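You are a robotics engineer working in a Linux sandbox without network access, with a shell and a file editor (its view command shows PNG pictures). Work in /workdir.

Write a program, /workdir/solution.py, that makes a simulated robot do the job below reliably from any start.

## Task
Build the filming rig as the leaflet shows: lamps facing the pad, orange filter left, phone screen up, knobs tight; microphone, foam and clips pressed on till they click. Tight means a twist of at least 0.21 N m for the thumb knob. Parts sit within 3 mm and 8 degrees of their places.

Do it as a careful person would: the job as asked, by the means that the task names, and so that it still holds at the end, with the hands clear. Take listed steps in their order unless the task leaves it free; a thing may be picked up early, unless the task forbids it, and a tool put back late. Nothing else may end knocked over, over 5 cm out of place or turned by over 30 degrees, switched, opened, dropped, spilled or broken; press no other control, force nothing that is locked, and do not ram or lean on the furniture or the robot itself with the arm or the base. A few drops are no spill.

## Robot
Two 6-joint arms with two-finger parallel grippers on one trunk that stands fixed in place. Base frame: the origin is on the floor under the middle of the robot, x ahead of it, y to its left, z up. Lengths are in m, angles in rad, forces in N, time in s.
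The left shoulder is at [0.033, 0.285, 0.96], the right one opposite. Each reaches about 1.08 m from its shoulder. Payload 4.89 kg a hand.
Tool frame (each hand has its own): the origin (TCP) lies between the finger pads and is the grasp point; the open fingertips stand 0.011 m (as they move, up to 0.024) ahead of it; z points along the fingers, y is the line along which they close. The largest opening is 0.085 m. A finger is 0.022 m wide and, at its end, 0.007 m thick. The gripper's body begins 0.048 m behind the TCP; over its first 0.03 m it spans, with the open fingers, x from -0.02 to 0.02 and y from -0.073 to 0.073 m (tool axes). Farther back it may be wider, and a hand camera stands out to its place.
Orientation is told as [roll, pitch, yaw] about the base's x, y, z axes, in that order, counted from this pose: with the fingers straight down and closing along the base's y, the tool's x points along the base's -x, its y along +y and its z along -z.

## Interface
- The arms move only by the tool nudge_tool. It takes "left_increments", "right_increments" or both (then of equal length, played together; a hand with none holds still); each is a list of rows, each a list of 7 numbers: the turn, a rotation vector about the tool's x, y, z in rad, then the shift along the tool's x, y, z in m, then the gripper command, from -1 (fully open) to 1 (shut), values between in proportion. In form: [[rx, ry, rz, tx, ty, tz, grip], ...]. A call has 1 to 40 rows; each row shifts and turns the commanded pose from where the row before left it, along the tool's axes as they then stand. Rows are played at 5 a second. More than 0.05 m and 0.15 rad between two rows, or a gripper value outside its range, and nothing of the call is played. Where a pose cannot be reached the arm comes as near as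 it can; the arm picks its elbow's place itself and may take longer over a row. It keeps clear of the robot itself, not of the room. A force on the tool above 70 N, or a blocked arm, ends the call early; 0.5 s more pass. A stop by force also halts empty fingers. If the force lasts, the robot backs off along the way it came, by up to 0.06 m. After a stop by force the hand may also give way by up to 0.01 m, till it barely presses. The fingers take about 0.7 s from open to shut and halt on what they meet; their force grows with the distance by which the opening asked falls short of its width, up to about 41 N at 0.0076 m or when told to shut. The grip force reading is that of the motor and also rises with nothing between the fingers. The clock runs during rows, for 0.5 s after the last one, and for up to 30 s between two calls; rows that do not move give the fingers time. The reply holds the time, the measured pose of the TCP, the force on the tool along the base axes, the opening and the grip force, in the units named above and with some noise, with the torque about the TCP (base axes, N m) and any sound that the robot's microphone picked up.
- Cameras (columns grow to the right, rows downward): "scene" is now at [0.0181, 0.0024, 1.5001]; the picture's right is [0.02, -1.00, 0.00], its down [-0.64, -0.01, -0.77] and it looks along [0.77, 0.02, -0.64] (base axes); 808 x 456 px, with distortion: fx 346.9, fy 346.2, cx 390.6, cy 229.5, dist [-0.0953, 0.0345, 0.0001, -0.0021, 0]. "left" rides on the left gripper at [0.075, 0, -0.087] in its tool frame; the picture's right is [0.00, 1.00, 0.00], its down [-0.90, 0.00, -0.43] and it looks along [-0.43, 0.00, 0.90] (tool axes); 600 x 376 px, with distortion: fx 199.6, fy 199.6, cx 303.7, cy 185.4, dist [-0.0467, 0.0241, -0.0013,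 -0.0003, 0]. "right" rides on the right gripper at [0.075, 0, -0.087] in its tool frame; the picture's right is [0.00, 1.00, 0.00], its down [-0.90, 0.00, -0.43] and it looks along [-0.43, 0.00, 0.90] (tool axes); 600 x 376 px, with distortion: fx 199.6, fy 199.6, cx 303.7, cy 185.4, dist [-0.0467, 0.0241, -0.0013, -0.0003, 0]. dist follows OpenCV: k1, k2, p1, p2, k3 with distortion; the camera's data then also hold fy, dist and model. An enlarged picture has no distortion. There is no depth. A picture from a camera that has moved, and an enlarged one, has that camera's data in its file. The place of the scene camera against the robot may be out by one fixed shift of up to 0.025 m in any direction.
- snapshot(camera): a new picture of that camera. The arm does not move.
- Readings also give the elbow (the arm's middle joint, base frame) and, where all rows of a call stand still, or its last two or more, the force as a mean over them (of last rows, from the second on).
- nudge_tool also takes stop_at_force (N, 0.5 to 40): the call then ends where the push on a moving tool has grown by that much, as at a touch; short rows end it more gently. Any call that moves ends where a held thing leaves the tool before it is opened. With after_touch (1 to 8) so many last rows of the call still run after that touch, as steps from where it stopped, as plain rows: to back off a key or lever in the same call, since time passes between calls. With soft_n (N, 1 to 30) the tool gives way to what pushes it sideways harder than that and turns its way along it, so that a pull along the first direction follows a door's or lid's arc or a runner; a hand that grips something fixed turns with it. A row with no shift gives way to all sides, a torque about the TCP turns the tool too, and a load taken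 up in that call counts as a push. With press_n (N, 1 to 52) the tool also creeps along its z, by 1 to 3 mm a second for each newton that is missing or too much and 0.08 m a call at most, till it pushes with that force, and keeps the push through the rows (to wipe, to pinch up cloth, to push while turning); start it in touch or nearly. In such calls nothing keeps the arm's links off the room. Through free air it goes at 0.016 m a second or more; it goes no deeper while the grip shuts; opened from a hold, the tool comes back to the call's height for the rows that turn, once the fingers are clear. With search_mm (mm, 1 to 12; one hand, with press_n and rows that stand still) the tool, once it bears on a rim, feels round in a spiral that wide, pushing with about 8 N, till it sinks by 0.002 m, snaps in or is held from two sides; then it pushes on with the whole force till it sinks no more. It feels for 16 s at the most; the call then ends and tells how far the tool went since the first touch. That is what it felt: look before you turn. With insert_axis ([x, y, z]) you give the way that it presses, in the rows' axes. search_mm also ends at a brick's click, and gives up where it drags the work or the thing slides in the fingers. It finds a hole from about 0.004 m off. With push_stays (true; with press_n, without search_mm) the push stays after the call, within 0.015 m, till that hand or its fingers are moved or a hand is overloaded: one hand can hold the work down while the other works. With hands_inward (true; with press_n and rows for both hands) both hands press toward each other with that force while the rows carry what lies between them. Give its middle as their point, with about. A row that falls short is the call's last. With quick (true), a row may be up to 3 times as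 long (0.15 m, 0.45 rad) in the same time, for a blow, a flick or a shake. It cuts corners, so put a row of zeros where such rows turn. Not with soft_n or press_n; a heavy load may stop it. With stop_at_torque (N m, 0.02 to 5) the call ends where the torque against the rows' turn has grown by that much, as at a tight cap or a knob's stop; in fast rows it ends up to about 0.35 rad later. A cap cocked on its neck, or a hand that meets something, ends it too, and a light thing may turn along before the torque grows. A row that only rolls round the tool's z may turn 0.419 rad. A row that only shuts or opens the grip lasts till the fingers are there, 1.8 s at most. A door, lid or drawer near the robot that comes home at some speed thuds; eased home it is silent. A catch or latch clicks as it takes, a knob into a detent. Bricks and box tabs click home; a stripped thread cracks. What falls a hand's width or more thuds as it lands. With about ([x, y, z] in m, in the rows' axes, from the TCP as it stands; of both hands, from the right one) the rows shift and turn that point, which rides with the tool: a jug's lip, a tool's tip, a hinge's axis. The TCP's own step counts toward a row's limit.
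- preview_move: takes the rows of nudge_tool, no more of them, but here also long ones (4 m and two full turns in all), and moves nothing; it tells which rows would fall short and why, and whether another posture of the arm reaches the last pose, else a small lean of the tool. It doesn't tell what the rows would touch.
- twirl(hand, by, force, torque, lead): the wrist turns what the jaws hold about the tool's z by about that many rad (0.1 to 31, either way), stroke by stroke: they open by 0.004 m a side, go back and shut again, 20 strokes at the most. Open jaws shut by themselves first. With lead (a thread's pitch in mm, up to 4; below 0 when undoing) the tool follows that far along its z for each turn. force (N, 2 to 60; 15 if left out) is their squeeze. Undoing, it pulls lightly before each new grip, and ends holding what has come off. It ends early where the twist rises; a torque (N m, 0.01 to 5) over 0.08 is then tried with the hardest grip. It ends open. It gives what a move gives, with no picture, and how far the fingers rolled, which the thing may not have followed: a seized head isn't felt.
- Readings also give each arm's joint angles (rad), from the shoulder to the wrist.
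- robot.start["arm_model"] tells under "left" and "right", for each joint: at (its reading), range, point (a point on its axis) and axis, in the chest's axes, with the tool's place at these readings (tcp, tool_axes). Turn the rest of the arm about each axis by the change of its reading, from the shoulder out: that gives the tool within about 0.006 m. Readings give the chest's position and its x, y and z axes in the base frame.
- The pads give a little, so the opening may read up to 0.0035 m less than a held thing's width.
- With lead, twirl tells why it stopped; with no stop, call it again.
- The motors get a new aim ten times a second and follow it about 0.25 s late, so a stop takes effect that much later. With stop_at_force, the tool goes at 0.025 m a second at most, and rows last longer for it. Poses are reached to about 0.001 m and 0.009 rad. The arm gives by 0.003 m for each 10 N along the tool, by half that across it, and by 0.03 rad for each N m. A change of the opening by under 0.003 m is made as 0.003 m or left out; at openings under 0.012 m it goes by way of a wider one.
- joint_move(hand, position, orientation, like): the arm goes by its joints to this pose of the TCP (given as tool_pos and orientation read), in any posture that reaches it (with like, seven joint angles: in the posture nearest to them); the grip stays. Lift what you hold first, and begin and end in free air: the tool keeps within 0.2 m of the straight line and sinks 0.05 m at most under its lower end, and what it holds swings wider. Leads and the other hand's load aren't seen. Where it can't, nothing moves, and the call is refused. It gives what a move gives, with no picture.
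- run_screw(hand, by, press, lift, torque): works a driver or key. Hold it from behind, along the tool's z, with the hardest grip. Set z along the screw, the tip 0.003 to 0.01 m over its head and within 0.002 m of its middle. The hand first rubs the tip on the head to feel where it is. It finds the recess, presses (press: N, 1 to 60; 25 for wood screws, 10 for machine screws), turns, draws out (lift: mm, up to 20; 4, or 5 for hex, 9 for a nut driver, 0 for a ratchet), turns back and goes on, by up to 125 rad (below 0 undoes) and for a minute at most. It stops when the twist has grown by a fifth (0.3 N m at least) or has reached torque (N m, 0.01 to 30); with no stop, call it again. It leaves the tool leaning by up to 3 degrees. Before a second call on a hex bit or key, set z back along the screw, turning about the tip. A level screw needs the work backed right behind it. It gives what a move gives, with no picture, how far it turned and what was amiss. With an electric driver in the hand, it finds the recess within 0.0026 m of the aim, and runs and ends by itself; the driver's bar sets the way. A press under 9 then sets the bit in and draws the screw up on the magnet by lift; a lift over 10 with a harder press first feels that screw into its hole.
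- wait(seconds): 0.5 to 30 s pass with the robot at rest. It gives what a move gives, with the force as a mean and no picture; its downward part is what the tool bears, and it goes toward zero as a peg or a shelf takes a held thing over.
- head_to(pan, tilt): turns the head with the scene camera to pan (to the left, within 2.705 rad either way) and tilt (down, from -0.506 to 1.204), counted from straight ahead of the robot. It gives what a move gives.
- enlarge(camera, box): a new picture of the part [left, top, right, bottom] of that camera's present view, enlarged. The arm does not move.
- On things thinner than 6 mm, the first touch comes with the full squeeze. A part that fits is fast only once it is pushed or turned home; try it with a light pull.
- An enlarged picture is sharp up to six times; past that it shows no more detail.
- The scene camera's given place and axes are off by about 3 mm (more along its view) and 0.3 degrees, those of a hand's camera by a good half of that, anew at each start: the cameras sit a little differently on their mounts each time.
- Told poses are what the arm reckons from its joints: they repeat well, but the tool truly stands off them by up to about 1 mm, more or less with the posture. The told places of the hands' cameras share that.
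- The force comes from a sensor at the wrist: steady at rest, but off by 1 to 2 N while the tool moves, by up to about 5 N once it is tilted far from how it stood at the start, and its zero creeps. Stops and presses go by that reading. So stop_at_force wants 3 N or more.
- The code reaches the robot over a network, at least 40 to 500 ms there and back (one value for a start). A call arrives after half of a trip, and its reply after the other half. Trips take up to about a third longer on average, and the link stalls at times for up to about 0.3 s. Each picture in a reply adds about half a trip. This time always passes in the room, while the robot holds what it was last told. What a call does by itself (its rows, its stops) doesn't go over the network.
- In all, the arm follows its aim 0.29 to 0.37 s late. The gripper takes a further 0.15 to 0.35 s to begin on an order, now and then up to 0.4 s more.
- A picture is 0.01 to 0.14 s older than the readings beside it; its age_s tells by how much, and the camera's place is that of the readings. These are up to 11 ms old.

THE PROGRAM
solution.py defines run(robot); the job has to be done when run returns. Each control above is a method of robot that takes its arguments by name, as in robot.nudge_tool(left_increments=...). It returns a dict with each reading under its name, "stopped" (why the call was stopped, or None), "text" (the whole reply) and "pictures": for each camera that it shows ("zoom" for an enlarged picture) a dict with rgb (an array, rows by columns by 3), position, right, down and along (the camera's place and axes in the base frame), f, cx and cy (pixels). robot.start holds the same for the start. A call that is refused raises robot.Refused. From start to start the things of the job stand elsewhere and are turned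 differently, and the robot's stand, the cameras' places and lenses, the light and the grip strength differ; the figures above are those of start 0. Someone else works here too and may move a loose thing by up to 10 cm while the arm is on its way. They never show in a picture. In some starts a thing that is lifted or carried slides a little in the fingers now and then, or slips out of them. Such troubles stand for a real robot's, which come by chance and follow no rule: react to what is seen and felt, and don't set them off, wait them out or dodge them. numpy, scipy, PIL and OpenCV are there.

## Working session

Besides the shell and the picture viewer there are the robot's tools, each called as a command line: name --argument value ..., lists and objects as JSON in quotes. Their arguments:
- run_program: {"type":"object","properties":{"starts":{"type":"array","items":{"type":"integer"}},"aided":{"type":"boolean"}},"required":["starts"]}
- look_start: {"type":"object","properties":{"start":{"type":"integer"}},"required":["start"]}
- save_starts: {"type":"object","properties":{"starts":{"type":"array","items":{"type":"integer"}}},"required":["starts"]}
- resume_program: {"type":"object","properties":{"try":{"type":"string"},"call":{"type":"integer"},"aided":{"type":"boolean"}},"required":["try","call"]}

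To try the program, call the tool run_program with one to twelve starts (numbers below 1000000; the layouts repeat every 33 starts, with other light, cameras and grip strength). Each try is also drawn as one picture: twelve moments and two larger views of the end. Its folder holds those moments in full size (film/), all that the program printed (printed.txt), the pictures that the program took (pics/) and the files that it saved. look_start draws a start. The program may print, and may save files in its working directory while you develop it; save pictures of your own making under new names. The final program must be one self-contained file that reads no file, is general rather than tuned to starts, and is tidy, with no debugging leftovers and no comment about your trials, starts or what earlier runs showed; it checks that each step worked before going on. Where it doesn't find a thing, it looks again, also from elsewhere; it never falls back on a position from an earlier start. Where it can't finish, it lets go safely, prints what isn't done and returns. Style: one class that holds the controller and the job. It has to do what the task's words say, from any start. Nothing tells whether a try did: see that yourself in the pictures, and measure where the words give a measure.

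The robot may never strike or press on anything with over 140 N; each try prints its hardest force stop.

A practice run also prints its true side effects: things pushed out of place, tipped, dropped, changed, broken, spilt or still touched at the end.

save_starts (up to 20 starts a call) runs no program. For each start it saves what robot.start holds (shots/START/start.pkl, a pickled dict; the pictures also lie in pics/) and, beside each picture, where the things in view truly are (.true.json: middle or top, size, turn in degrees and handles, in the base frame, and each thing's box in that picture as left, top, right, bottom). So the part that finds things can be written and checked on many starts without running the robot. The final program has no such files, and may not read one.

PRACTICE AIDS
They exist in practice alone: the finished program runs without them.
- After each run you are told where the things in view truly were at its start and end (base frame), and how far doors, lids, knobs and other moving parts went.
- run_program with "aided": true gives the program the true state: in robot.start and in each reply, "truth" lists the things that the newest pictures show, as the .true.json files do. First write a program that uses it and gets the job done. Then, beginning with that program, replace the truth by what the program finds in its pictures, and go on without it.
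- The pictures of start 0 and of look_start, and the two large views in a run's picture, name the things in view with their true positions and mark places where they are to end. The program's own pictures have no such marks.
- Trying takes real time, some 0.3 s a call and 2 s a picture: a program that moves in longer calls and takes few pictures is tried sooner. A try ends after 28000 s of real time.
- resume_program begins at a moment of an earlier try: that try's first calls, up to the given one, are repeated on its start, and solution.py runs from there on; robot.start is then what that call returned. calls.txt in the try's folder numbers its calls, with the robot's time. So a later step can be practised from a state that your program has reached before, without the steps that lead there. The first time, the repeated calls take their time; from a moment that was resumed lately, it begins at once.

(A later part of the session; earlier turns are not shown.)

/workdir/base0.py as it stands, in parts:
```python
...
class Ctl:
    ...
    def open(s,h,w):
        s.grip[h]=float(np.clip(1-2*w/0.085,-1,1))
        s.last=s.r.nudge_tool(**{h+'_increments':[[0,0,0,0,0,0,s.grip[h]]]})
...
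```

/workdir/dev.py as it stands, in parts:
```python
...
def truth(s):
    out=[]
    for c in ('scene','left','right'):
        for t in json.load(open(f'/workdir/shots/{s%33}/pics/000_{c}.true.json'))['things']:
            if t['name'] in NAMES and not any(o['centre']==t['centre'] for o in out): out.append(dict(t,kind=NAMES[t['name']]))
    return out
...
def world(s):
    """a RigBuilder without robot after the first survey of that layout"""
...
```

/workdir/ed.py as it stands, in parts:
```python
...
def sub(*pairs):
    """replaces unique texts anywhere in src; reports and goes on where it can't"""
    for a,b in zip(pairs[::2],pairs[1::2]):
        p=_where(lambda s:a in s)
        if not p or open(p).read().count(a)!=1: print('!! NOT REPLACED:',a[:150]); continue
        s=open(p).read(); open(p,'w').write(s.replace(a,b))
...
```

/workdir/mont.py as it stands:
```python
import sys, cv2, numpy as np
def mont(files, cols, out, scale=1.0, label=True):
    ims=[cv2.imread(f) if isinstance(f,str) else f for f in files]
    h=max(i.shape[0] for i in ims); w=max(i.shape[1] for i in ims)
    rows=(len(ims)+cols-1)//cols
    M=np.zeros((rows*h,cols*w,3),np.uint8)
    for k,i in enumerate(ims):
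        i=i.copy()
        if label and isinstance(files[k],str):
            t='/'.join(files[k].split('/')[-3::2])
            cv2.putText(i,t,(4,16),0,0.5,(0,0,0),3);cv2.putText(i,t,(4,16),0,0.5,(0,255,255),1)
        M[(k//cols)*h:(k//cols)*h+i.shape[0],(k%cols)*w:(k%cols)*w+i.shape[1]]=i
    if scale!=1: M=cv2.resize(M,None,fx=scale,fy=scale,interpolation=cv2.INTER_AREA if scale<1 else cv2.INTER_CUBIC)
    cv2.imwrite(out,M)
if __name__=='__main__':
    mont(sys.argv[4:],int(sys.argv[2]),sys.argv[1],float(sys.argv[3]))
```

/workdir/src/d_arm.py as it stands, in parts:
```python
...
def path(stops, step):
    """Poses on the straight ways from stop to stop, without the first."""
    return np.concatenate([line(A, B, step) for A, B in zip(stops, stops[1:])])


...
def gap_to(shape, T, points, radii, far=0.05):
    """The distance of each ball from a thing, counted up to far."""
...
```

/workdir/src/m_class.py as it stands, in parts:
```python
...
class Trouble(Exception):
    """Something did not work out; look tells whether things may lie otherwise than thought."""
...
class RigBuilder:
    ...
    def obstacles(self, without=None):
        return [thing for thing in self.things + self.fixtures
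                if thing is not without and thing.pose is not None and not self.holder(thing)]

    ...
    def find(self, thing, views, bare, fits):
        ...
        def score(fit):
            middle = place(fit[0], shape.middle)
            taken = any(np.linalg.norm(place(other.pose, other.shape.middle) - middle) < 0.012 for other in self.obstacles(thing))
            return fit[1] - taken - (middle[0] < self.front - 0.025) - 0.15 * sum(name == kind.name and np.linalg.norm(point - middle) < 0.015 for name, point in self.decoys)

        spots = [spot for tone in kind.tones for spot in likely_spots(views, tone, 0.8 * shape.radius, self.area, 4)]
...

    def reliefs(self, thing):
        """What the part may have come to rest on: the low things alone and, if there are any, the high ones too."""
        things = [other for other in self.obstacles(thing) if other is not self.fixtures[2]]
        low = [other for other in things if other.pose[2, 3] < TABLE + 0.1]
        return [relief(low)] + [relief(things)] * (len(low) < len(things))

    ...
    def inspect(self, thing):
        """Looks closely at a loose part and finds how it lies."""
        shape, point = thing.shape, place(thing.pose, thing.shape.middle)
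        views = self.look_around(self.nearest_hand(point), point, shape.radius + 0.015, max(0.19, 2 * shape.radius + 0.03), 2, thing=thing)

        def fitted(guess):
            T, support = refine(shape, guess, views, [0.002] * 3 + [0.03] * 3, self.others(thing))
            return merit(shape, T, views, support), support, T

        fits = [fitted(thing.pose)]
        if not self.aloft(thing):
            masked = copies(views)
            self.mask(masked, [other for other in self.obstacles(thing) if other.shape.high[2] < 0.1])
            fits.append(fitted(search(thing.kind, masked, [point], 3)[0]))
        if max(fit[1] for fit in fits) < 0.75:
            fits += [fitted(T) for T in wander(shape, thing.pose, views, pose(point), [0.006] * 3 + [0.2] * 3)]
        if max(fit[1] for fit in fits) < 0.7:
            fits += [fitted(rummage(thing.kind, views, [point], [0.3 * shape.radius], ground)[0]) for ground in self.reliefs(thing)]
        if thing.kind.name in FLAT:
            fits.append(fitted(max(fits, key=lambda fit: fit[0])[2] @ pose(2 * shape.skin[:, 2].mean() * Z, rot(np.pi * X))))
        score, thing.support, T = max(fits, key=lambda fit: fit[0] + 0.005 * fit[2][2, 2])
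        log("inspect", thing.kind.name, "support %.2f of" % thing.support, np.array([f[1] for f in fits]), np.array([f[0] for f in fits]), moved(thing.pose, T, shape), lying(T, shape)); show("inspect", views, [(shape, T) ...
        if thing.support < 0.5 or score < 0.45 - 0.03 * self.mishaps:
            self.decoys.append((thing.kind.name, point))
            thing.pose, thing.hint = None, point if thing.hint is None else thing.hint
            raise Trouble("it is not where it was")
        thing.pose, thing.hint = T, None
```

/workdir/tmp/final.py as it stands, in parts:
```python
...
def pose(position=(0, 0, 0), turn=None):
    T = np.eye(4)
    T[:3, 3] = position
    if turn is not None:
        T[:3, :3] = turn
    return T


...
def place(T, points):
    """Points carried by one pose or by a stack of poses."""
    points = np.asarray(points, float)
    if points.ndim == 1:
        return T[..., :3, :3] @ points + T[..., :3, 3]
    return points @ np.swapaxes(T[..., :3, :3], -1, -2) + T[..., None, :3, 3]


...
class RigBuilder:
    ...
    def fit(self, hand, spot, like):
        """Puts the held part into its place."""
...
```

```bash
cd /workdir && cat src/e_find.py src/f_kinds.py
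```

```text
# ---------------------------------------------------------------- finding things

EDGE_WORTH = 10 * MM


def aspect(shape, sight):
    """Evenly drawn samples of the skin and the edges that show from that side, and what each kind adds up to."""
    if sight not in shape.aspects:
        toward = unit(np.array(sight, float))
        front1, front2 = shape.face1 @ toward, shape.face2 @ toward
        outline = (front1 * front2 < 0) | shape.sharp & (np.maximum(front1, front2) > 0.02)
        lengths = shape.pitch * shape.weight * outline * np.linalg.norm(np.cross(shape.tangent, toward), axis=1)
        areas = (1.5 * shape.pitch) ** 2 * np.maximum(shape.skin_normal @ toward, 0)
        drawn = []
        for points, weights in ((shape.skin, areas), (shape.probe, EDGE_WORTH * lengths)):
            front = np.flatnonzero(weights)
            weights[front[hidden(shape, points[front], shape.middle + toward)]] = 0
            drawn += [np.searchsorted(np.cumsum(weights), (0.3 + 0.618034 * np.arange(250)) % 1 * weights.sum()), weights.sum()]
        shape.aspects[sight] = drawn
    return shape.aspects[sight]


def evidence(shape, poses, views, samples=250):
    """How much of the pictures each pose of the shape accounts for, and the most that it could.

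    Matching tones count by their area and matching edges by their length.
    """
    gained, possible, seen = np.zeros((3, len(poses)))
    middles = place(poses, shape.middle)
    for view in views:
        pixels, depth = project(view, middles)
        near = np.flatnonzero(in_frame(view, pixels, -0.6 * view.f * shape.radius / depth[:, None]))
        local = (inv(view.pose) @ poses[near]).astype(np.float32)
        sights = (6 * unit(inv(local)[:, :3, 3] - shape.middle)).round().astype(int)
        _, first, groups = np.unique(sights @ [1, 16, 256], return_index=True, return_inverse=True)
        for group, sight in enumerate(sights[first]):
            members = groups == group
            skin, area, edge, length = aspect(shape, tuple(sight))
            skin, edge = skin[:samples // 2], edge[:samples]
            turn, count = local[members, :3, :3].transpose(1, 0, 2), len(skin)
            x, y, z = turn @ np.vstack([shape.skin[skin], shape.edge[edge]]).T.astype(np.float32) + local[members, :3, 3].T[..., None]
            x, y = x / np.maximum(z, 0.01), y / np.maximum(z, 0.01)
            column, row = ((view.f * u + (float(middle) + 0.5)).astype(np.int32) for u, middle in zip((x, y), view.centre))
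            height, width = view.free.shape
            shown = (column > 0) & (column < width) & (row > 0) & (row < height)
            cells = (row * width + column) * shown
            free = view.free.take(cells) & shown
            dx, dy, dz = turn @ shape.tangent[edge].T.astype(np.float32)
            dx, dy = dx - x[:, count:] * dz, dy - y[:, count:] * dz
            grain = view.grain.reshape(-1, 2).take(cells[:, count:], 0)
            aligned = (grain[..., 0] * (dx * dx - dy * dy) + grain[..., 1] * 2 * dx * dy) / (dx * dx + dy * dy + 1e-6)
            tones = view.tones.take(cells[:, :count] * len(TONES) + shape.skin_tone[skin])
            gained[near[members]] += (area / 50 * np.mean(tones * free[:, :count], 1)
                                      + length * np.mean((aligned - 0.2) * free[:, count:], 1))
            possible[near[members]] += area * shown[:, :count].mean(1) + 0.8 * length * shown[:, count:].mean(1)
            seen[near[members]] += shown.mean(1)
    return gained / (seen + 0.3), possible / (seen + 0.3)


def sampled(views, maps, points):
    """The mean of the views' maps at the points; zero where no view shows them."""
    total, seen = np.zeros((2,) + points.shape[:-1], np.float32)
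    for view, values in zip(views, maps):
        pixels = project(view, points)[0]
        shown = in_frame(view, pixels)
        column, row = pixels[shown].round().astype(int).T
        total[shown] += values[row, column]
        seen += shown
    return total / np.maximum(seen, 1)


def likely_spots(views, tone, size, area, count):
    """Places within the area (lowest and highest x, y) where the views show a patch of that tone and size."""
    cell = 2.5 * MM
    grid = np.stack(np.meshgrid(np.arange(area[0][0], area[1][0], cell), np.arange(area[0][1], area[1][1], cell),
                                [MAT + 0.015], indexing="ij"), -1)[:, :, 0]
    total = sampled(views, [np.maximum(view.tones[..., TONES.index(tone)], 0) / 50 * view.free for view in views], grid)
    total = cv2.GaussianBlur(total, (0, 0), 0.4 * size / cell)
    spots, least = [], max(0.15 * total.max(), 0.002)
    while len(spots) < count and total.max() > least:
        spots.append(grid[np.unravel_index(total.argmax(), total.shape)])
        total[np.linalg.norm(grid - spots[-1], axis=-1) < size] = 0
    return spots


def wood_border(views, poses, wood, other):
    """How well each pose puts the one row of points on bare wood and their partners on something cooler."""
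    warmth = sampled(views, [np.log(view.soft[..., 0] / view.soft[..., 2]) for view in views], place(poses, np.vstack([wood, other])))
    return np.clip(warmth[..., :len(wood)] - warmth[..., len(wood):], -0.05, 0.2).mean(-1)


def tray_pose(views, middle):
    """The pose of the tray of felt that lies somewhere around that middle."""
    border = np.array([p for a in np.linspace(-0.9, 0.9, 6) for s in (-1, 1) for p in ((a, s, 1), (s, a, 1))])
    felt = np.array([0.15, 0.135, 0.008])
    for step, (rows, columns), turn in ((0.008, (15, 21), 0.04), (0.003, (5, 5), 0.015)):
        offsets = step * np.array(list(product(range(-rows, rows + 1), range(-columns, columns + 1), [0])))
        poses = np.concatenate([shifted(np.tile(pose(middle, rot(yaw * Z)), (len(offsets), 1, 1)), offsets)
                                for yaw in np.arange(-0.16, 0.17, turn)])
        best = poses[wood_border(views, poses, border * (felt + [step, step, 0]), border * (felt - [step, step, 0])).argmax()]
        middle = best[:3, 3]
    return best


def leaflet_pose(views, middle):
    """Where the wood behind the trays gives way to the white foot of the leaflet, or else to what was not seen."""
    poses = np.array([pose(middle + x * X, rot(yaw * Z)) for x in np.arange(0.19, 0.36, 0.004) for yaw in np.arange(-0.26, 0.27, 0.02)])
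    foot = np.arange(-0.13, 0.13, 0.004)[:, None] * Y
    return poses[wood_border(views, poses, foot - 0.005 * X, foot + 0.003 * X).argmax()]


def relief(things):
    """A function that gives the height of the table, or of these things on it, under points."""
    def cells(points):
        return np.clip(((points[..., :2] - [0.4, -0.8]) / (2.5 * MM)).astype(np.int32), 0, 639)

    heights = np.full((640, 640), TABLE, np.float32)
    for points in sorted((place(thing.pose, solid) for thing in things for solid in thing.shape.solids), key=lambda p: p[:, 2].max()):
        cv2.fillConvexPoly(heights, cv2.convexHull(cells(points)), points[:, 2].max())
    heights = cv2.erode(heights, np.ones((3, 3))).T
    return lambda points: heights[tuple(np.moveaxis(cells(points), -1, 0))]


def resting(shape, turns, spots, ground):
    """Poses with these rotations that have their middles over the spots and rest at that height or on that relief."""
    poses = np.tile(np.eye(4), (len(turns), 1, 1))
    poses[:, :3, :3] = turns
    poses[:, :2, 3] = (np.asarray(spots)[..., :3] - turns @ shape.middle)[:, :2]
    if callable(ground):
        points = place(poses, shape.edge[::len(shape.edge) // 90 + 1])
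        poses[:, 2, 3] = (ground(points) - points[..., 2]).max(1)
    else:
        poses[:, 2, 3] = ground - (turns[:, 2] @ shape.corners.T).min(1)
    return poses


def ways_to_lie(ups, turns, step):
    """Rotations that bring one of these directions of a shape upward, at every step of the compass that looks different."""
    return np.array([rot(Z * np.radians(yaw)) @ turn_onto(up, Z)
                     for up in ups for yaw in range(0, 360 // turns if abs(up[2]) > 0.99 else 360, step)])


def scatter(shape, poses, steps):
    """The poses, each shifted to every point of a level grid."""
    offsets = max(3 * MM, shape.radius / 15) * np.array([(x, y, 0) for x, y in product(range(-steps, steps + 1), repeat=2)
                                                         if x * x + y * y <= steps * (steps + 1)])
    return shifted(np.repeat(poses[:, None], len(offsets), 1), offsets).reshape(-1, 4, 4)


def distinct(shape, poses, scores, count, apart=None):
    """The best poses, of which no two are alike."""
    marks = place(poses, shape.middle + shape.radius * np.eye(3))
    scores, chosen = scores.copy(), []
    while len(chosen) < count and scores.max() > -np.inf:
        chosen.append(scores.argmax())
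        scores[np.abs(marks - marks[chosen[-1]]).max((1, 2)) < (apart or 0.3 * shape.radius)] = -np.inf
    return poses[chosen]


def climb(shape, poses, views, lean, grounds):
    """Picks the best of many guesses and improves them by random trial, resting at one of these heights or on a relief; gives the best few."""
    random = np.random.default_rng(1)
    scores = np.concatenate([worth(shape, part, views, 40) for part in np.array_split(poses, len(poses) // 20000 + 1)])
    best = np.argsort(-scores)[:3000]
    poses = distinct(shape, poses[best], scores[best], 80)
    stride = max(2.5 * MM, shape.radius / 20)
    for scale, count in ((1, 50), (1, 30), (0.7, 20), (0.5, 15), (0.35, 6), (0.2, 6)):
        tries = 2400 // max(len(poses), 20)
        trial = np.repeat(poses, tries, 0)
        moves = random.normal(size=(len(trial), 6)) * scale * [stride, stride, 0, lean, lean, stride / shape.radius]
        trial = resting(shape, rot(moves[:, 3:]) @ trial[:, :3, :3], place(trial, shape.middle) + moves[:, :3],
                        grounds if callable(grounds) else random.choice(grounds, len(trial))).reshape(-1, tries, 4, 4)
        trial[:, 0] = poses
        scores = worth(shape, trial.reshape(-1, 4, 4), views, 90).reshape(-1, tries)
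        poses = distinct(shape, trial[np.arange(len(poses)), scores.argmax(1)], scores.max(1), count)
    return poses


def worth(shape, poses, views, samples=250):
    """The evidence for each pose beyond what any background gives."""
    gained, possible = evidence(shape, poses, views, samples)
    return gained - 0.1 * possible


def showing(views, shape, T):
    """The views that show most of the shape at that pose."""
    shares = [in_frame(view, project(view, place(T, shape.edge[::5]))[0]).mean() for view in views]
    return [views[k] for k in np.argsort(shares)[::-1][:4] if shares[k] > 0.3 * max(shares)]


def laid_flat(shape, T, ups):
    """The nearest pose with one of these sides straight up, set on the table or a tray if it is that near."""
    up = max((T[:3, :3] @ way for way in ups), key=lambda way: way[2])
    turn = turn_onto(up, Z) @ T[:3, :3]
    T = pose(place(T, shape.middle) - turn @ shape.middle, turn)
    lifts = np.array([TABLE, MAT]) - place(T, shape.corners)[:, 2].min()
    lift = lifts[np.abs(lifts).argmin()]
    return shifted(T, lift * Z * (abs(lift) < 4 * MM))


def best_fit(shape, guesses, views, ups, lean, grounds):
    """The pose that the views bear out best, starting from the guesses; with its merit."""
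    fits = [(guesses[0], 0.0)]
    for T in climb(shape, guesses, views, lean, grounds):
        near = showing(views, shape, T)
        leaning, support = refine(shape, T, near, [0.002, 0.002, 0.003 if callable(grounds) else 0.001] + [0.5 * lean + 0.003] * 2 + [0.05])
        fits.append((leaning, merit(shape, leaning, near, support)))
        flat, support = refine(shape, laid_flat(shape, leaning, ups), near, [0.002, 0.002, 0.0005, 1e-4, 1e-4, 0.05])
        fits.append((flat, 1.1 * merit(shape, flat, near, support)))
    return max(fits, key=lambda fit: fit[1])


def merit(shape, T, views, support):
    """How well a fitted pose does by both tones and sharp edges, from 0 to 1."""
    gained, possible = evidence(shape, T[None], views)
    return np.clip(gained[0] / max(possible[0], 1e-9) + 0.1, 0, 1) ** 0.5 * support


def search(kind, views, spots, steps=5):
    """The best pose of a part of that kind near the spots, and the share of it that the views show."""
    ups = [Z] if kind.name in ("pad", "phone") else kind.ups
    turns = ways_to_lie(ups, kind.turns, 10 if kind.shape.radius > 0.05 else 15)
    guesses = np.concatenate([resting(kind.shape, turns, spot, np.mean(kind.grounds)) for spot in spots])
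    guesses = scatter(kind.shape, guesses, steps * (1 + (len(ups) == 1)))
    return best_fit(kind.shape, guesses, views, all_ups(kind), 0.1 * (kind.name != "base"), kind.grounds)


def rummage(kind, views, spots, spreads, ground):
    """Like search, for a part that may have fallen on other things and lie any way up, about that far from one of the spots."""
    random, turns, guesses = np.random.default_rng(len(spots)), ways_to_lie([Z, -Z, X, -X, Y, -Y], 1, 3), []
    turns = np.repeat(turns, np.where(np.abs(turns[:, 2] @ np.array(all_ups(kind)).T).max(1) > 0.9, 6, 1), 0)
    for _ in range(20):
        picks = random.integers(len(spots), size=10000)
        leans = random.normal(size=(len(picks), 3)) * [1, 1, 0] * random.choice([0, 0.15, 0.5], (len(picks), 1))
        middles = np.array(spots)[picks] + random.normal(size=(len(picks), 3)) * np.array(spreads)[picks, None]
        guesses.append(resting(kind.shape, rot(leans) @ random.choice(turns, len(picks)), middles, ground))
    return best_fit(kind.shape, np.concatenate(guesses), views, all_ups(kind), 0.1, ground)


def wander(shape, T, views, frame, spread):
    """The likeliest poses of a part that may have shifted and turned from that pose, by about that spread in the frame's axes."""
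    random, best = np.random.default_rng(2), T[None]
    for scales, tries, count in (([0.25, 1], 400 * np.count_nonzero(spread), 12), ([0.25], 120, 6), ([0.08], 120, 3)):
        moves = random.normal(size=(tries * len(best), 6)) * spread * random.choice(scales, (tries * len(best), 6))
        motions = np.tile(np.eye(4), (len(moves), 1, 1))
        motions[:, :3, :3], motions[:, :3, 3] = rot(moves[:, 3:]), moves[:, :3]
        trial = np.concatenate([best, frame @ motions @ inv(frame) @ np.repeat(best, tries, 0)])
        best = distinct(shape, trial, worth(shape, trial, views, 120), count, 3 * MM)
    return best


def all_ups(kind):
    return [rot(Z * 2 * np.pi * k / kind.turns) @ up for up in kind.ups for k in range(kind.turns)]


# ---------------------------------------------------------------- kinds of parts and ways to hold them

ROUND = 18
APPROACH, LIFT, HOVER = 0.045, 0.03, 0.006
REGRIP = 1.0
CLICKING, FLAT, LOFTY = ("microphone", "foam", "clip"), ("pad", "bridge", "phone"), ("bridge", "phone")
KNOB_RIM, KNOB_GAP, STROKE_STEP = 12.5 * MM * Z, 0.044, np.radians(7.5)
THREAD, LEAD, TIGHT = 39.0, 0.19 * MM, 0.31


def like_turns(turns):
    return np.array([pose(turn=rot(Z * 2 * np.pi * k / turns)) for k in range(turns)])


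def make_grips(shape, axis, width, centres, turns):
    """Tool poses on a part for jaws that close along that axis, for each of its like turns; with what each costs.

    A grip is the better the more of the pads it uses, the deeper it is and the nearer it is to their and the part's middle.
    """
    width *= MM
    tip = tip_reach(width)
    ahead = -Z if axis is not Z else -X
    signs = (1, -1) if turns % 2 or axis is Z else (1,)
    poses = np.array([pose(np.array(centre) * MM + turn @ [aside * MM, 0, overlap * MM - tip], turn)
                      for sign in signs for tilt in np.radians(np.arange(0, 360, 15))
                      for turn in [rot(axis * tilt) @ np.c_[np.cross(sign * axis, ahead), sign * axis, ahead]]
                      for centre in centres for aside in (-6, 0, 6) for overlap in (-1, 0.5, 2, 3.5, 5, 7, 10, 14)])
    pad = np.array([(x * MM, 0, tip - back * MM) for x in range(-9, 10, 3) for back in np.arange(0.5, 30, 1.5)])
    touching = np.all([gap_to(shape, np.eye(4), place(poses, pad + side * (width / 2 - 0.7 * MM) * Y), 0.0, MM) < 0
                       for side in (-1, 1)], 0)
    count = np.maximum(touching.sum(1), 1)
    lever = np.sum(place(poses, pad) * touching[..., None], 1) / count[:, None] - shape.middle
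    columns = ((tip - pad[:, 2]) * touching).reshape(len(poses), 7, -1).max(2)
    depth = columns.sum(1) / np.maximum(np.count_nonzero(columns, 1), 1)
    cost = (2.8 / np.sqrt(count) + 3 * np.exp(-depth / (6 * MM)) + np.linalg.norm(lever * [30, 30, 2], axis=1)
            + 25 * np.abs(touching @ pad[:, 0]) / count)
    poses, cost = poses[count > 5], cost[count > 5]
    balls = hand_balls(min(width + 4 * MM, FULL_OPEN))
    gaps = gap_to(shape, np.eye(4), place(poses, balls[:, :3]), balls[:, 3], 6 * MM)
    free = (gaps[:, :FINGER_BALLS].min(1) > MM) & (gaps[:, FINGER_BALLS:].min(1) > 2 * MM)
    return like_turns(turns)[:, None] @ poses[free], np.full(free.sum(), width), cost[free]


def part_kinds():
    """What there is to know of each kind of part.

    count: how many there are; turns: how many turns about z look alike; tones: what gives it away;
    ups: which sides may lie upward; stands: which of them it can be put down with;
    jaws: the axes, widths and points by which it can be held.
    """
    def column(*heights):
        return [(0, 0, z) for z in heights]

    def pairs(z, *places):
        return [(s * x, s * y, z) for x, y in places for s in (-1, 1)]

    gel, rails, arms = [(Y, 34.9, column(32, 39, 46))], pairs(3.75, (0, 26.2)), pairs(3.75, (82, 0), (112, 0))
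    table = {
        "base": (1, 1, ["slate"], [Z], [], []),
        "bridge": (1, 2, ["red"], [Z, -Z], [Z],
                   [(Y, 62.8, column(4)), (Y, 10.4, rails), (Y, 26, arms), (Z, 7.5, rails[1:] + arms[1::2] + [(82, 7, 3.75), (82, -7, 3.75)])]),
        "phone": (1, 2, ["black"], [Z, -Z], [Z],
                  [(Y, 56, column(4) + pairs(4, (24, 0), (48, 0))), (Z, 9, [(0, 20, 4.5), (50, 20, 4.5), (50, -20, 4.5)])]),
        "pad": (1, 2, ["red"], [Z, -Z], [Z],
                [(X, 58.2, column(7.5) + pairs(7.5, (0, 22), (0, 44))), (Z, 13, [(20, 0, 6.5), (20, 44, 6.5), (-20, 44, 6.5)])]),
        "orange filter": (1, 2, ["orange"], [Z, X], [X], gel),
        "blue filter": (1, 2, ["blue"], [Z, X], [X], gel),
        "upright": (2, 4, [], [Z, X], [X], [(X, 19.7, column(80, 135))]),
        "microphone": (1, ROUND, ["black"], [Z, X], [], [(X, 17.8, column(55))]),
        "clip": (2, 2, ["yellow"], [Z, -Z, X], [Z, X], [(Y, 71, column(10)), (X, 16, column(16)), (Z, 3.8, column(16.1))]),
        "foam": (1, ROUND, ["red"], [Z, -Z, X, rot(0.4 * Y) @ -Z], [Z, X], [(X, 30, column(15))]),
        "battery": (2, 2, ["green"], [Z, -Z, X, Y], [Z, X, Y],
                    [(X, 10.8, column(19, 32)), (Y, 26.7, column(19, 32)), (Z, 37.8, column(18.9))]),
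        "lamp": (2, 1, ["hole", "dark", "yellow"], [Z, -Z, X, -X, Y, -Y], [Z, X],
                 [(Y, 39.7, [(-3, 0, 25), (-3, 0, 38)]), (X, 32.3, [(0.15, -14, 36), (0.15, 14, 36)])]),
        "knob": (2, ROUND, ["hole", "dark"], [Z, -Z, X], [Z, X], [(X, 31.8, column(12.5))]),
    }
    grounds = {"base": [TABLE], "bridge": [TABLE, MAT, MAT + 0.01], "phone": [TABLE, MAT, MAT + 0.008]}
    shapes, kinds = part_shapes(), {}
    for name, (count, turns, tones, ups, stands, jaws) in table.items():
        kind = kinds[name] = Record(name=name, shape=shapes[name], count=count, turns=turns, tones=tones, ups=ups,
                                    stands=stands, grounds=grounds.get(name, [TABLE, MAT]))
        if jaws:
            grips, widths, costs = zip(*[make_grips(kind.shape, *jaw, turns) for jaw in jaws])
            kind.grips, kind.widths = np.concatenate(grips, 1), np.concatenate(widths)
            kind.costs = np.concatenate(costs) - min(map(np.min, costs))
    return kinds


def leaflet_steps():
    """The leaflet's steps; each is a list of places that may be filled in any order.

    A place has the kind of its part, the place that it is built on, its pose there, and the way from that pose
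    to where the part is free. A flat part is held to its full depth, so it has to be let go a little above its seat.
    """
    def spot(name, kind, host, at, way, yaw=0, drop=0):
        return Record(name=name, kind=kind, host=host, at=pose(np.array(at) * MM, rot(Z * yaw)), way=np.array(way) * MM,
                      drop=drop * MM * Z, slack=(5 if kind in CLICKING else 4.5 if drop else 2) * MM, posts=[], part=None, fast=False)

    sides = SIDE.items()
    base = spot("base", "base", None, (0, 0, 0), (0, 0, 0))
    microphone = spot("microphone", "microphone", base, (*RING_AT, 10), (0, 0, 15))
    lamps = [spot(f"{side} lamp", "lamp", base, (s * SHOE_AT[0], SHOE_AT[1], 8.4), (0, -27, 0), np.pi * (s > 0)) for side, s in sides]
    uprights = [spot(f"{side} upright", "upright", base, (s * SOCKET_AT[0], SOCKET_AT[1], 9.8), (0, 0, 29.7)) for side, s in sides]
    bridge = spot("bridge", "bridge", base, (0, SOCKET_AT[1], 160), (0, 0, 21.5))
    bridge.posts = uprights
    return [[base], [spot("pad", "pad", base, (*PAD_AT, 9), (0, 0, 3), drop=1.5)], [microphone],
            [spot("foam", "foam", microphone, (0, 0, 70), (0, 0, 18))], lamps,
            [spot(f"{side} battery", "battery", lamp, (-6, 0, 26), (0, 0, 23)) for side, lamp in zip(SIDE, lamps)],
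            [spot(kind, kind, lamp, (12.15, 0, 12), (0, 0, 37)) for kind, lamp in zip(("orange filter", "blue filter"), lamps)],
            uprights, [bridge],
            [spot(f"{side} knob", "knob", upright, (0, 0, 165.2), (0, 0, 7)) for side, upright in zip(SIDE, uprights)],
            [spot("phone", "phone", bridge, (0, 0, 6), (0, 0, 6.3), drop=3.5)],
            [spot(f"{side} clip", "clip", bridge, (40 * s, 0, 3), (0, 0, 12.5)) for side, s in sides]]


def leeway(thing):
    """How far from its seat a part may seem to be and still count as in it; a click tells more than a picture does."""
    return (7 if thing.pressed and thing.kind.name in CLICKING else 2.6) * MM


def part_balls(shape, hold):
    """Small balls on a part's edges and skin, in the frame that the part has this pose in."""
    points = np.vstack([shape.edge[::len(shape.edge) // 70 + 1], shape.skin[::len(shape.skin) // 50 + 1]])
    return np.c_[place(hold, points), np.zeros(len(points))]


def ease(hand, kind, T, ways):
    """What each grip on a part at that pose costs that hand, as far as reach and tilt tell; the hand must also go these ways."""
    tools = T @ kind.grips
    costs = np.full(tools.shape[:2], np.inf)
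    upper = tools[..., 2, 2] < -0.3
    room = np.min([reach_room(hand, shifted(tools[upper], way)) for way in ways], 0)
    tilt = np.arccos(np.clip(-tools[upper][:, 2, 2], -1, 1))
    costs[upper] = np.where(room > 0.002, 0.7 * tilt ** 2 + 0.3 * np.clip(1 - room / 0.025, 0, 1), np.inf)
    return costs + kind.costs / 2


def tipped(shape, T, turn):
    """The pose after a turn, given as a rotation vector, about the lowest corner; of several, the one that it tips toward."""
    corners = place(T, shape.corners)
    return moved_by(T, np.r_[0 * Z, turn], corners[(corners @ (0.1 * np.cross(turn, Z) - Z)).argmax()])


def upper_end(kind, T):
    """No cost for the grips near the top of a leaning part, which can then sink past the hand; else no end of it."""
    return np.where((T @ kind.grips)[..., 2, 3] > place(T, kind.shape.corners)[:, 2].max() - 0.015, 0, np.inf)


def headroom(kind, T):
    """No cost for the grips that keep the hand above the ground that a part at that pose lies on; else no end of it."""
    tools, ground = T @ kind.grips, min(place(T, kind.shape.corners)[:, 2].min(), MAT)
    costs = np.zeros(tools.shape[:2])
    for width in np.unique(kind.widths):
        balls, rows = hand_balls(width), tools[:, kind.widths == width, 2]
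        lowest = (rows[..., :3] @ balls[:, :3].T - balls[:, 3]).min(-1) + rows[..., 3]
        costs[:, kind.widths == width] = np.where(lowest > ground + 0.9 * MM, 0, np.inf)
    return costs


def cheapest(costs, extra, goals):
    """The cheapest chain of moves from state 0 to one of so many states after it, given the costs by hand, state and grip.

    Gives its cost and its moves as (hand, grip, from, to).
    """
    left = np.full(len(extra), np.inf)
    left[1:goals + 1] = extra[1:goals + 1]
    for _ in range(3):
        held = (costs + left[:, None]).min(1)
        left = np.minimum(left, (costs + held[:, None]).min((0, 2)) + extra)
    moves, state = [], 0
    while not 0 < state <= goals and left[0] < np.inf:
        hand, grip = np.unravel_index((costs[:, state] + (costs + left[:, None]).min(1)).argmin(), costs[:, 0].shape)
        moves.append((hand, grip, state, (costs[hand, :, grip] + left).argmin()))
        state = moves[-1][3]
    return left[0], moves
```

```bash
cd /workdir && ls shots | tr '\n' ' '; ls shots/0 shots/0/pics 2>/dev/null; python - <<'E'
import json,glob
f=sorted(glob.glob('/workdir/shots/1/pics/*scene*.true.json'))[0]
d=json.load(open(f))
print(type(d)); 
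for t in (d if isinstance(d,list) else d.get('things',d)):
    print(str(t)[:230])
E
cat dev.py load.py dbg.py
```

```text
0 1 10 11 12 13 14 15 16 17 18 19 2 20 21 22 23 24 25 26 27 28 29 3 30 31 32 4 5 6 7 8 9 shots/0:
pics
start.pkl

shots/0/pics:
000_left.json
000_left.png
000_left.true.json
000_right.json
000_right.png
000_right.true.json
000_scene.json
000_scene.png
000_scene.true.json
<class 'dict'>
{'name': 'rig base', 'centre': [0.86, 0.01, 0.76], 'size': [0.27, 0.17, 0.04], 'yaw': -90.0, 'tilt': 0, 'foot_top_z': [0.74, 0.78], 'box': [335, 211, 435, 254]}
{'name': 'linen stage pad', 'centre': [0.932, 0.346, 0.754], 'size': [0.058, 0.11, 0.013], 'yaw': -95.0, 'tilt': 0, 'foot_top_z': [0.748, 0.761], 'box': [257, 205, 284, 229]}
{'name': 'shoe lamp', 'centre': [0.686, 0.244, 0.772], 'size': [0.032, 0.04, 0.049], 'yaw': -103.0, 'tilt': 0, 'foot_top_z': [0.748, 0.797], 'box': [280, 258, 301, 282]}
{'name': 'lamp battery', 'centre': [0.67, 0.372, 0.75], 'size': [0.011, 0.027, 0.038], 'yaw': 173.0, 'tilt': 99, 'foot_top_z': [0.74, 0.759], 'box': [231, 274, 251, 291]}
{'name': 'orange lamp filter', 'centre': [0.808, 0.344, 0.774], 'size': [0.003, 0.035, 0.052], 'yaw': -97.0, 'tilt': 0, 'foot_top_z': [0.748, 0.8], 'box': [258, 226, 267, 246]}
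{'name': 'rig upright', 'centre': [0.952, 0.241, 0.834], 'size': [0.02, 0.02, 0.172], 'yaw': -97.0, 'tilt': 0, 'foot_top_z': [0.748, 0.92], 'box': [298, 163, 313, 210]}
{'name': 'shoe lamp', 'centre': [0.748, -0.184, 0.772], 'size': [0.032, 0.04, 0.049], 'yaw': -137.0, 'tilt': 0, 'foot_top_z': [0.748, 0.797], 'box': [449, 240, 471, 264]}
{'name': 'lamp battery', 'centre': [0.7, -0.291, 0.767], 'size': [0.011, 0.027, 0.038], 'yaw': 5.0, 'tilt': 0, 'foot_top_z': [0.748, 0.786], 'box': [497, 261, 511, 275]}
{'name': 'blue lamp filter', 'centre': [0.796, -0.271, 0.774], 'size': [0.003, 0.035, 0.052], 'yaw': -92.0, 'tilt': 0, 'foot_top_z': [0.748, 0.8], 'box': [487, 230, 493, 249]}
{'name': 'rig upright', 'centre': [0.954, -0.192, 0.834], 'size': [0.02, 0.02, 0.172], 'yaw': -92.0, 'tilt': 0, 'foot_top_z': [0.748, 0.92], 'box': [449, 162, 462, 210]}
{'name': 'phone bridge', 'centre': [0.98, 0.414, 0.76], 'size': [0.249, 0.072, 0.013], 'yaw': -4.0, 'tilt': 8, 'foot_top_z': [0.738, 0.782], 'box': [243, 206, 264, 228]}
{'name': 'phone', 'centre': [0.777, -0.375, 0.76], 'size': [0.125, 0.056, 0.009], 'yaw': -2.0, 'tilt': 0, 'foot_top_z': [0.756, 0.765], 'box': [515, 233, 544, 267]}
{'name': 'microphone', 'centre': [0.937, -0.381, 0.792], 'size': [0.018, 0.018, 0.088], 'yaw': -92.0, 'tilt': 0, 'foot_top_z': [0.748, 0.836]}
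{'name': 'foam windshield', 'centre': [0.933, -0.248, 0.765], 'size': [0.03, 0.03, 0.034], 'yaw': -37.0, 'tilt': 0, 'foot_top_z': [0.748, 0.782], 'box': [467, 205, 478, 219]}
{'name': 'thumb knob', 'centre': [0.823, 0.239, 0.757], 'size': [0.032, 0.032, 0.019], 'yaw': -88.0, 'tilt': 0, 'foot_top_z': [0.748, 0.767], 'box': [296, 232, 308, 243]}
{'name': 'phone clip', 'centre': [0.754, 0.248, 0.753], 'size': [0.016, 0.071, 0.018], 'yaw': -14.0, 'tilt': 7, 'foot_top_z': [0.74, 0.766], 'box': [282, 250, 309, 265]}
import sys; sys.path.insert(0,'/workdir')
import load
from load import *
import pickle,glob,json,time
from mont import mont
NAMES={'rig base':'base','linen stage pad':'pad','shoe lamp':'lamp','lamp battery':'battery','orange lamp filter':'orange filter','blue lamp filter':'blue filter','rig upright':'upright','phone bridge':'bridge','phone':'phone','microphone':'microphone','foam windshield':'foam','thumb knob':'knob','phone clip':'clip'}
def truth(s):
    out=[]
    for c in ('scene','left','right'):
        for t in json.load(open(f'/workdir/shots/{s%33}/pics/000_{c}.true.json'))['things']:
            if t['name'] in NAMES and not any(o['centre']==t['centre'] for o in out): out.append(dict(t,kind=NAMES[t['name']]))
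    return out
def view_of(v,cam=None):
    w=make_view(dict(rgb=v['rgb'],f=v['f'],cx=v['centre'][0]+.5,cy=v['centre'][1]+.5),v['pose'] if cam is None else cam); w.tool=v['tool']; return w
def overlay(view,things,scale=1,labels=()):
    im=cv2.resize(view.rgb[...,::-1],None,fx=scale,fy=scale,interpolation=cv2.INTER_CUBIC)
    for sh,T in things:
        i=visible_edges(sh,T,view)
        for u,v in (project(view,place(T,sh.edge[i]))[0]+.5)*scale-.5: cv2.circle(im,(int(u*8),int(v*8)),5,(0,255,0),-1,cv2.LINE_AA,3)
    return im
_tips=None
def survey_of(s):
    global _tips
    _tips=_tips or fixture_shapes()['fingertips']
    d=pickle.load(open(f'/workdir/data/s{s}.pkl','rb')); M={}
    for h in SIDE:
        v=view_of(d[h]['pics'][0]); T,_=refine(_tips,v.tool,[v],[.003]*3+[.004]*3,reaches=(5,4,3,2,1.2,.7,.4)); M[h]=inv(T)@v.pose
    V=[]
    for i,v in enumerate(d['survey']):
        h='right' if i<9 else 'left'; w=view_of(v,v['tool']@M[h]); w.hand=h; V.append(w)
    return V
STARTS=sorted(int(f.split('/s')[-1][:-4]) for f in glob.glob('/workdir/data/s*.pkl'))
def ortho(V,z,x0=.55,x1=1.1,y0=-.62,y1=.72,res=.001):
    xs=np.arange(x1,x0,-res); ys=np.arange(y1,y0,-res)
    P=np.stack(np.broadcast_arrays(xs[:,None],ys[None],z),-1); best=np.full(P.shape[:2],-1.); im=np.zeros(P.shape,np.uint8)
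    for v in V:
        px=project(v,P)[0]; q=-unit(P-v.pose[:3,3])[...,2]*in_frame(v,px); m=q>np.maximum(best,0)
        im[m]=cv2.remap(v.rgb[...,::-1].copy(),px.astype(np.float32),None,cv2.INTER_LINEAR)[m]; best[m]=q[m]
    return im
def toneview(v):
    col={'red':(0,0,255),'orange':(0,128,255),'yellow':(0,255,255),'green':(0,255,0),'blue':(255,0,0),'white':(255,255,255),'dark':(160,0,160),'hole':(0,0,0)}
    im=np.full(v.rgb.shape,110.)
    for t,c in col.items():
        a=np.clip(v.tones[...,TONES.index(t)]/50,0,1)[...,None]; im=im*(1-a)+a*np.array(c)
    return im.astype(np.uint8)
def grainview(v):
    g=v.grain; h=np.dstack([(np.arctan2(g[...,1],g[...,0])+np.pi)*90/np.pi,np.full(g.shape[:2],255),np.linalg.norm(g,axis=2)*255]).astype(np.uint8); return cv2.cvtColor(h,cv2.COLOR_HSV2BGR)

def load_ov(f,models=None):
    """views, poses of an overlay pickle"""
    import pickle,cv2,load
    vs,Ts=pickle.load(open(f,'rb')); out=[]
    for v in vs:
        bl=[] if models is None else [(models[n],T) for n,T in zip(('finger','finger','palm'),v['blockers'])]
        w=load.make_view(dict(rgb=cv2.imdecode(v['rgb'],1),f=v['f'],cx=v['centre'][0]+.5,cy=v['centre'][1]+.5),v['pose'],bl); w.tool=v['tool']; out.append(w)
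    return out,Ts

_K=[]
def builder(run,call=None):
    """a RigBuilder without robot, from a checkpoint"""
    if not _K: _K.extend([part_kinds(),fixture_shapes()])
    d=glob.glob(f'/workdir/runs/{run}*/ck')[0]; n=sorted(int(f[:-4]) for f in os.listdir(d))
    b=RigBuilder.__new__(RigBuilder); b.kinds,b.models=_K
    restore(b,f'{d}/{n[-1] if call is None else max(k for k in n if k<=call)}.pkl'); return b

def world(s):
    """a RigBuilder without robot after the first survey of that layout"""
    if not _K: _K.extend([part_kinds(),fixture_shapes()])
    d=pickle.load(open(f'/workdir/data/w{s}.pkl','rb')); b=RigBuilder.__new__(RigBuilder); b.kinds,b.models=_K
    b.things=[Record(kind=k,shape=k.shape,pose=None,support=0.0,host=None,hint=None,misses=[],pressed=False) for k in b.kinds.values() for _ in range(k.count)]
    for t,T in zip(b.things,d.pop('poses')): t.pose=T
    b.fixtures=[Record(shape=b.models[n],pose=T) for n,T in zip(('left tray','right tray','leaflet'),d.pop('fix'))]; vars(b).update(d)
    b.steps=leaflet_steps(); b.base=b.steps[0][0].part=b.things[0]; b.steps[0][0].fast=True; b.decoys=[]; b.mishaps=0
    b.hands={n:Record(name=n,gap=FULL_OPEN,load=None,aim=PARKED[n]) for n in SIDE}; b.opening=lambda h:h.gap
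    return b
_builder=builder
def builder(run,call=None):
    b=_builder(run,call); b.opening=lambda h:h.gap
    for st,new in zip(b.steps,leaflet_steps()):
        for a,c in zip(st,new): vars(a).update({k:v for k,v in vars(c).items() if k not in('host','part','posts','fast')})
    return b
import glob as _g
SRC=''.join(open(f).read() for f in sorted(_g.glob('/workdir/src/*.py')))+open('/workdir/dbg.py').read()
import linecache; linecache.cache['rig']=(len(SRC),None,SRC.splitlines(True),'rig')
exec(compile(SRC,'rig','exec'))
np.set_printoptions(precision=2,suppress=True,linewidth=170)
# executed after the sources in dev runs: logging, overlays, checkpoints
import os,pickle,time,json,traceback,re
_TRUTH=[]; _LOG=None; _N=[0]; _CALLS=[0]; _T=[0.0]; _T0=time.time(); TRY=os.path.basename(os.getcwd())
def log(*a):
    global _LOG
    if _LOG is None: _LOG=open(f'/workdir/logs/{TRY}.log' if 'start' in TRY else os.devnull,'w',buffering=1)
    print('%4d %5.0f'%(_CALLS[0],_T[0]),*[('%.2f'%x if isinstance(x,float) else x) for x in a],file=_LOG)
def moved(A,B,shape):
    return 'd %s r %s'%(((place(B,shape.middle)-place(A,shape.middle))*1000).round(1),np.degrees(rotvec(B[:3,:3]@A[:3,:3].T)).round(1))
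def lying(T,shape):
    return 'at %s up %s low %.1f'%((place(T,shape.middle)*1000).round(),T[2,:3].round(2),1000*place(T,shape.corners)[:,2].min())
def offset(b,hand,target):
    T=inv(target)@b.measured(hand)@hand.hold
    return 'off %s r %s F %s'%((T[:3,3]*1000).round(1),np.degrees(rotvec(T[:3,:3])).round(1),np.round(b.reply.get(hand.name+'_mean force',b.reply[hand.name+'_ft_force']),1))
def brief(b,hand,goal):
    M=b.measured(hand); r=b.reply
    extra=[k+'='+str(v).replace('the force on the tool changed by as much as was asked','FORCE').replace("; the commanded pose now lies on the row's line, as far along as the tool got",'') for k,v in r.items() if v and not k.startswith(('left','right','chest','head','stopped in')) and k not in('text','pictures','time_s','truth')]
    return 'miss %s %s F %s open %.1f %s'%(((M[:3,3]-goal[:3,3])*1000).round(1),np.degrees(rotvec(M[:3,:3]@goal[:3,:3].T)).round(1),np.round(r[hand.name+'_ft_force'],1),1000*r[hand.name+'_opening'],' '.join(extra))
def show(tag,views,things,others=()):
    if 'start' not in TRY: return
    os.makedirs('ov',exist_ok=True)
    for k,view in enumerate(views):
        im=np.ascontiguousarray(view.rgb[...,::-1])
        for j,(sh,T) in enumerate(things):
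            i=visible_edges(sh,T,view,others)
            for u,v in project(view,place(T,sh.edge[i]))[0]: cv2.circle(im,(int(u*8),int(v*8)),8,((0,255,0),(255,0,255))[j%2],-1,cv2.LINE_AA,3)
        cv2.putText(im,'%s %d %s'%(TRY,_CALLS[0],tag),(3,14),0,.5,(0,0,0),3); cv2.putText(im,'%s %d %s'%(TRY,_CALLS[0],tag),(3,14),0,.5,(0,255,255))
        cv2.imwrite('ov/%04d_%s%d.jpg'%(_CALLS[0],tag,k),im,[1,88])
    if _TRUTH: json.dump(_TRUTH[-len(views)-2*(tag=='survey'):],open('ov/%04d_%s.json'%(_CALLS[0],tag),'w'))
    if tag!='knob': pickle.dump(([dict(rgb=cv2.imencode('.png',v.rgb)[1],pose=v.pose,f=v.f,centre=v.centre,tool=v.tool,blockers=[T for _,T in v.blockers]) for v in views],[T for _,T in things]),open('ov/%04d_%s.pkl'%(_CALLS[0],tag),'wb'))
class _P(pickle.Pickler):
    def persistent_id(s,o): return s.ids.get(id(o))
def _table(b):
    t={'kind:'+n:k for n,k in b.kinds.items()}; t.update({'shape:'+n:k.shape for n,k in b.kinds.items()}); t.update({'model:'+n:k for n,k in b.models.items()}); return t
def checkpoint(b,name):
    log('==== checkpoint',name,'real %.0f cpu %.0f MB %.0f'%(time.time()-_T0,time.process_time(),__import__('resource').getrusage(0).ru_maxrss/1024))
    if 'start' not in TRY: return
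    os.makedirs('ck',exist_ok=True)
    p=_P(open('ck/%d.pkl'%_CALLS[0],'wb')); p.ids={id(v):k for k,v in _table(b).items()}
    p.dump({k:v for k,v in vars(b).items() if k not in('robot','kinds','models')})
    return name==(open('/workdir/stopat').read().strip() if os.path.exists('/workdir/stopat') else None)
def restore(b,f):
    t=_table(b); u=type('U',(pickle.Unpickler,),dict(persistent_load=lambda s,k:t[k]))(open(f,'rb')); vars(b).update(u.load())
class Proxy:
    def __init__(s,r): s.r=r; s.start=r.start; s.Refused=r.Refused
    def __getattr__(s,n):
        def f(**k):
            _CALLS[0]+=1; r=getattr(s.r,n)(**k); _T[0]=r.get('time_s',_T[0])
            m=re.findall(r'(?im)^.*(?:sound|heard|click|thud|crack).*$',r['text'])
            if 'truth' in r and n=='enlarge': _TRUTH.append([t for t in r['truth']]); del _TRUTH[:-20]
            if m: log('   HEARD',[x[:200] for x in m])
            return r
        return f
def run(robot):
    R=json.load(open('/workdir/resume.json')) if os.path.exists('/workdir/resume.json') else {}
    s=TRY.split('start')[-1]
    try:
        if s in R and robot.start.get('time_s',1)>0:
            b=RigBuilder.__new__(RigBuilder); b.robot=Proxy(robot); b.kinds,b.models=part_kinds(),fixture_shapes()
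            restore(b,'/workdir/runs/%s/ck/%d.pkl'%tuple(R[s])); _CALLS[0]=R[s][1]
            for st,new in zip(b.steps,leaflet_steps()):
                for a,c in zip(st,new): vars(a).update({k:v for k,v in vars(c).items() if k not in('host','part','posts','fast')})
        else:
            b=RigBuilder(Proxy(robot))
            if os.path.exists('/workdir/flip.json'): flipper(b,json.load(open('/workdir/flip.json')).get(s,[]))
        b.build()
        checkpoint(b,'end')
    except SystemExit: pass
    except Exception:
        log(traceback.format_exc()); print(traceback.format_exc()[-300:])

def flipper(b,names):
    if names: b.take_stock()
    for name in names:
        thing=next(t for t in b.things if t.kind.name==name)
        for _ in range(4):
            try:
                if b.stale: b.take_stock()
                b.inspect(thing)
                if thing.pose[2,2]<0: break
                goals=[(tipped(thing.shape,T,lean*T[:3,:3]@axis),cost+lean+3*(T[1,3]>.42)) for T,cost in b.parking(thing,[-Z]) for axis,lean in product((X,-X,Y,-Y),(.6,1.,1.2))]
                move=b.plan(thing,goals,LIFT*Z,b.parking(thing,[Z]),leaning=True)[1]
                log('FLIP',name,move and (move.hand.name,lying(move.target,thing.shape)))
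                if not move: break
                b.pick(thing,move); b.put_down(move.hand,move.target)
            except Trouble as e:
                log('TROUBLE',e); b.stale=True
                for h in b.hands.values():
                    b.draw_back(h)
                    if h.load: b.put_down(h)
```

```bash
cd /workdir && export OMP_NUM_THREADS=1 PYTHONPATH=.:$PYTHONPATH && ls data | tr '\n' ' ' && cat > tmp/t3.py <<'E'
from dev import *
for s in range(33):
    if not os.path.exists(f'data/w{s}.pkl'): continue
    b=world(s); L=b.fixtures[2]
    tr=truth(s)
    g=[(gap_to(L.shape,L.pose,np.array([t['centre']]),0.0,1)[0],t['kind']) for t in tr]
    g2=[(gap_to(L.shape,L.pose,place(t.pose,t.shape.middle)[None],0.0,1)[0],t.kind.name) for t in b.things if t.pose is not None]
    print(s,L.pose[:2,3].round(3),'%.3f %s'%min(g),'%.3f %s'%min(g2))
E
python tmp/t3.py
```

```text
f0.pkl f10.pkl f11.pkl f13.pkl f15.pkl f19.pkl f21.pkl f23.pkl f26.pkl f29.pkl f4.pkl f7.pkl s0.pkl s10.pkl s11.pkl s13.pkl s15.pkl s19.pkl s21.pkl s23.pkl s26.pkl s29.pkl s4.pkl s7.pkl w0.pkl w1.pkl w10.pkl w11.pkl w13.pkl w15.pkl w19.pkl w2.pkl w21.pkl w23.pkl w26.pkl w29.pkl w3.pkl w4.pkl w7.pkl 0 [1.04 0.06] 0.079 pad 0.078 pad
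1 [1.07 0.04] 0.095 foam 0.095 foam
2 [1.01 0.07] 0.102 clip 0.104 clip
3 [1.01 0.  ] 0.116 upright 0.116 pad
4 [1.   0.11] 0.065 foam 0.068 foam
7 [1.01 0.02] 0.117 upright 0.119 upright
10 [1.03 0.06] 0.078 foam 0.079 foam
11 [1.   0.07] 0.098 upright 0.097 upright
13 [ 1.04 -0.03] 0.092 battery 0.094 battery
15 [1.03 0.15] 0.121 pad 0.121 pad
19 [0.99 0.16] 0.082 upright 0.082 upright
21 [ 1.   -0.04] 0.098 pad 0.099 pad
23 [1.02 0.06] 0.143 upright 0.142 upright
26 [1.13 0.16] 0.131 pad 0.129 pad
29 [1.   0.06] 0.130 upright 0.130 upright
```

```bash
cd /workdir && export OMP_NUM_THREADS=1 PYTHONPATH=.:$PYTHONPATH && cp -r src src_bak_031 && cat > tmp/e.py <<'E'
from ed import *
sub('''            middle = place(fit[0], shape.middle)
            taken = any(np.linalg.norm(place(other.pose, other.shape.middle) - middle) < 0.012 for other in self.obstacles(thing))
            return fit[1] - taken - (middle[0] < self.front - 0.025) - 0.15 * sum(name == kind.name and np.linalg.norm(point - middle) < 0.015 for name, point in self.decoys)
''','''            middle = place(fit[0], shape.middle)
            letdowns = sum(name == kind.name and np.linalg.norm(point - middle) < 0.015 for name, point in self.decoys)
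            return fit[1] - self.unlikely(thing, middle) - 0.15 * letdowns
''',
'''    def reliefs(self, thing):
''','''    def unlikely(self, thing, middle):
        """Whether the part can't have its middle there: where another thing is, inside the leaflet or off the table."""
        leaflet = self.fixtures[2]
        return (any(np.linalg.norm(place(other.pose, other.shape.middle) - middle) < 0.012 for other in self.obstacles(thing))
                or gap_to(leaflet.shape, leaflet.pose, middle[None], 0.0)[0] < 0 or middle[0] < self.front - 0.025)

    def reliefs(self, thing):
''',
'''        if thing.support < 0.5 or score < 0.45 - 0.03 * self.mishaps:
            self.decoys.append((thing.kind.name, point))
            thing.pose, thing.hint = None, point if thing.hint is None else thing.hint
            raise Trouble("it is not where it was")
''','''        if thing.support < 0.5 or score < (0.3 if thing.hint is None else 0.45 - 0.03 * self.mishaps):
            self.decoys.append((thing.kind.name, point))
            thing.pose, thing.hint = (thing.pose, point) if thing.hint is None else (None, thing.hint)
            raise Trouble("it is not where it was")
''')
E
python tmp/e.py; grep -h "inspect " logs/02[5-9]*.log logs/03*.log | awk '{print $4,$5}' | head -3; cat build.py; cat ed.py
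```

```text
bridge support
bridge support
bridge support
"""build.py [out]: the self-contained program from src/*.py"""
import glob,sys
text=''.join(open(f).read() for f in sorted(glob.glob('/workdir/src/*.py')))
text=''.join(l for l in text.splitlines(True) if not l.rstrip().endswith('#D'))
compile(text,'solution','exec')
out=sys.argv[1] if len(sys.argv)>1 else '/workdir/tmp/final.py'
open(out,'w').write(text); print(out,text.count('\n'),'lines; longest',max(map(len,text.splitlines())))
import re,glob
def _where(test):
    hits=[p for p in sorted(glob.glob('/workdir/src/*.py')) if test(open(p).read())]
    return hits[0] if len(hits)==1 else None
def sub(*pairs):
    """replaces unique texts anywhere in src; reports and goes on where it can't"""
    for a,b in zip(pairs[::2],pairs[1::2]):
        p=_where(lambda s:a in s)
        if not p or open(p).read().count(a)!=1: print('!! NOT REPLACED:',a[:150]); continue
        s=open(p).read(); open(p,'w').write(s.replace(a,b))
def fn(name,text):
    """replaces the function or method of that name"""
    pat=r'(?m)^( *)def '+name+r'\('; p=_where(lambda s:re.search(pat,s))
    if not p: print('!! NO FUNCTION',name); return
    s=open(p).read(); m=re.search(pat,s)
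    e=re.search(r'\n\n+(?= {0,%d}\S)'%len(m[1]),s[m.end():])
    end=m.end()+e.start() if e else len(s.rstrip('\n'))
    open(p,'w').write(s[:m.start()]+text.strip('\n')+s[end:] if text.strip() else s[:m.start()]+s[end:].lstrip('\n'))
```

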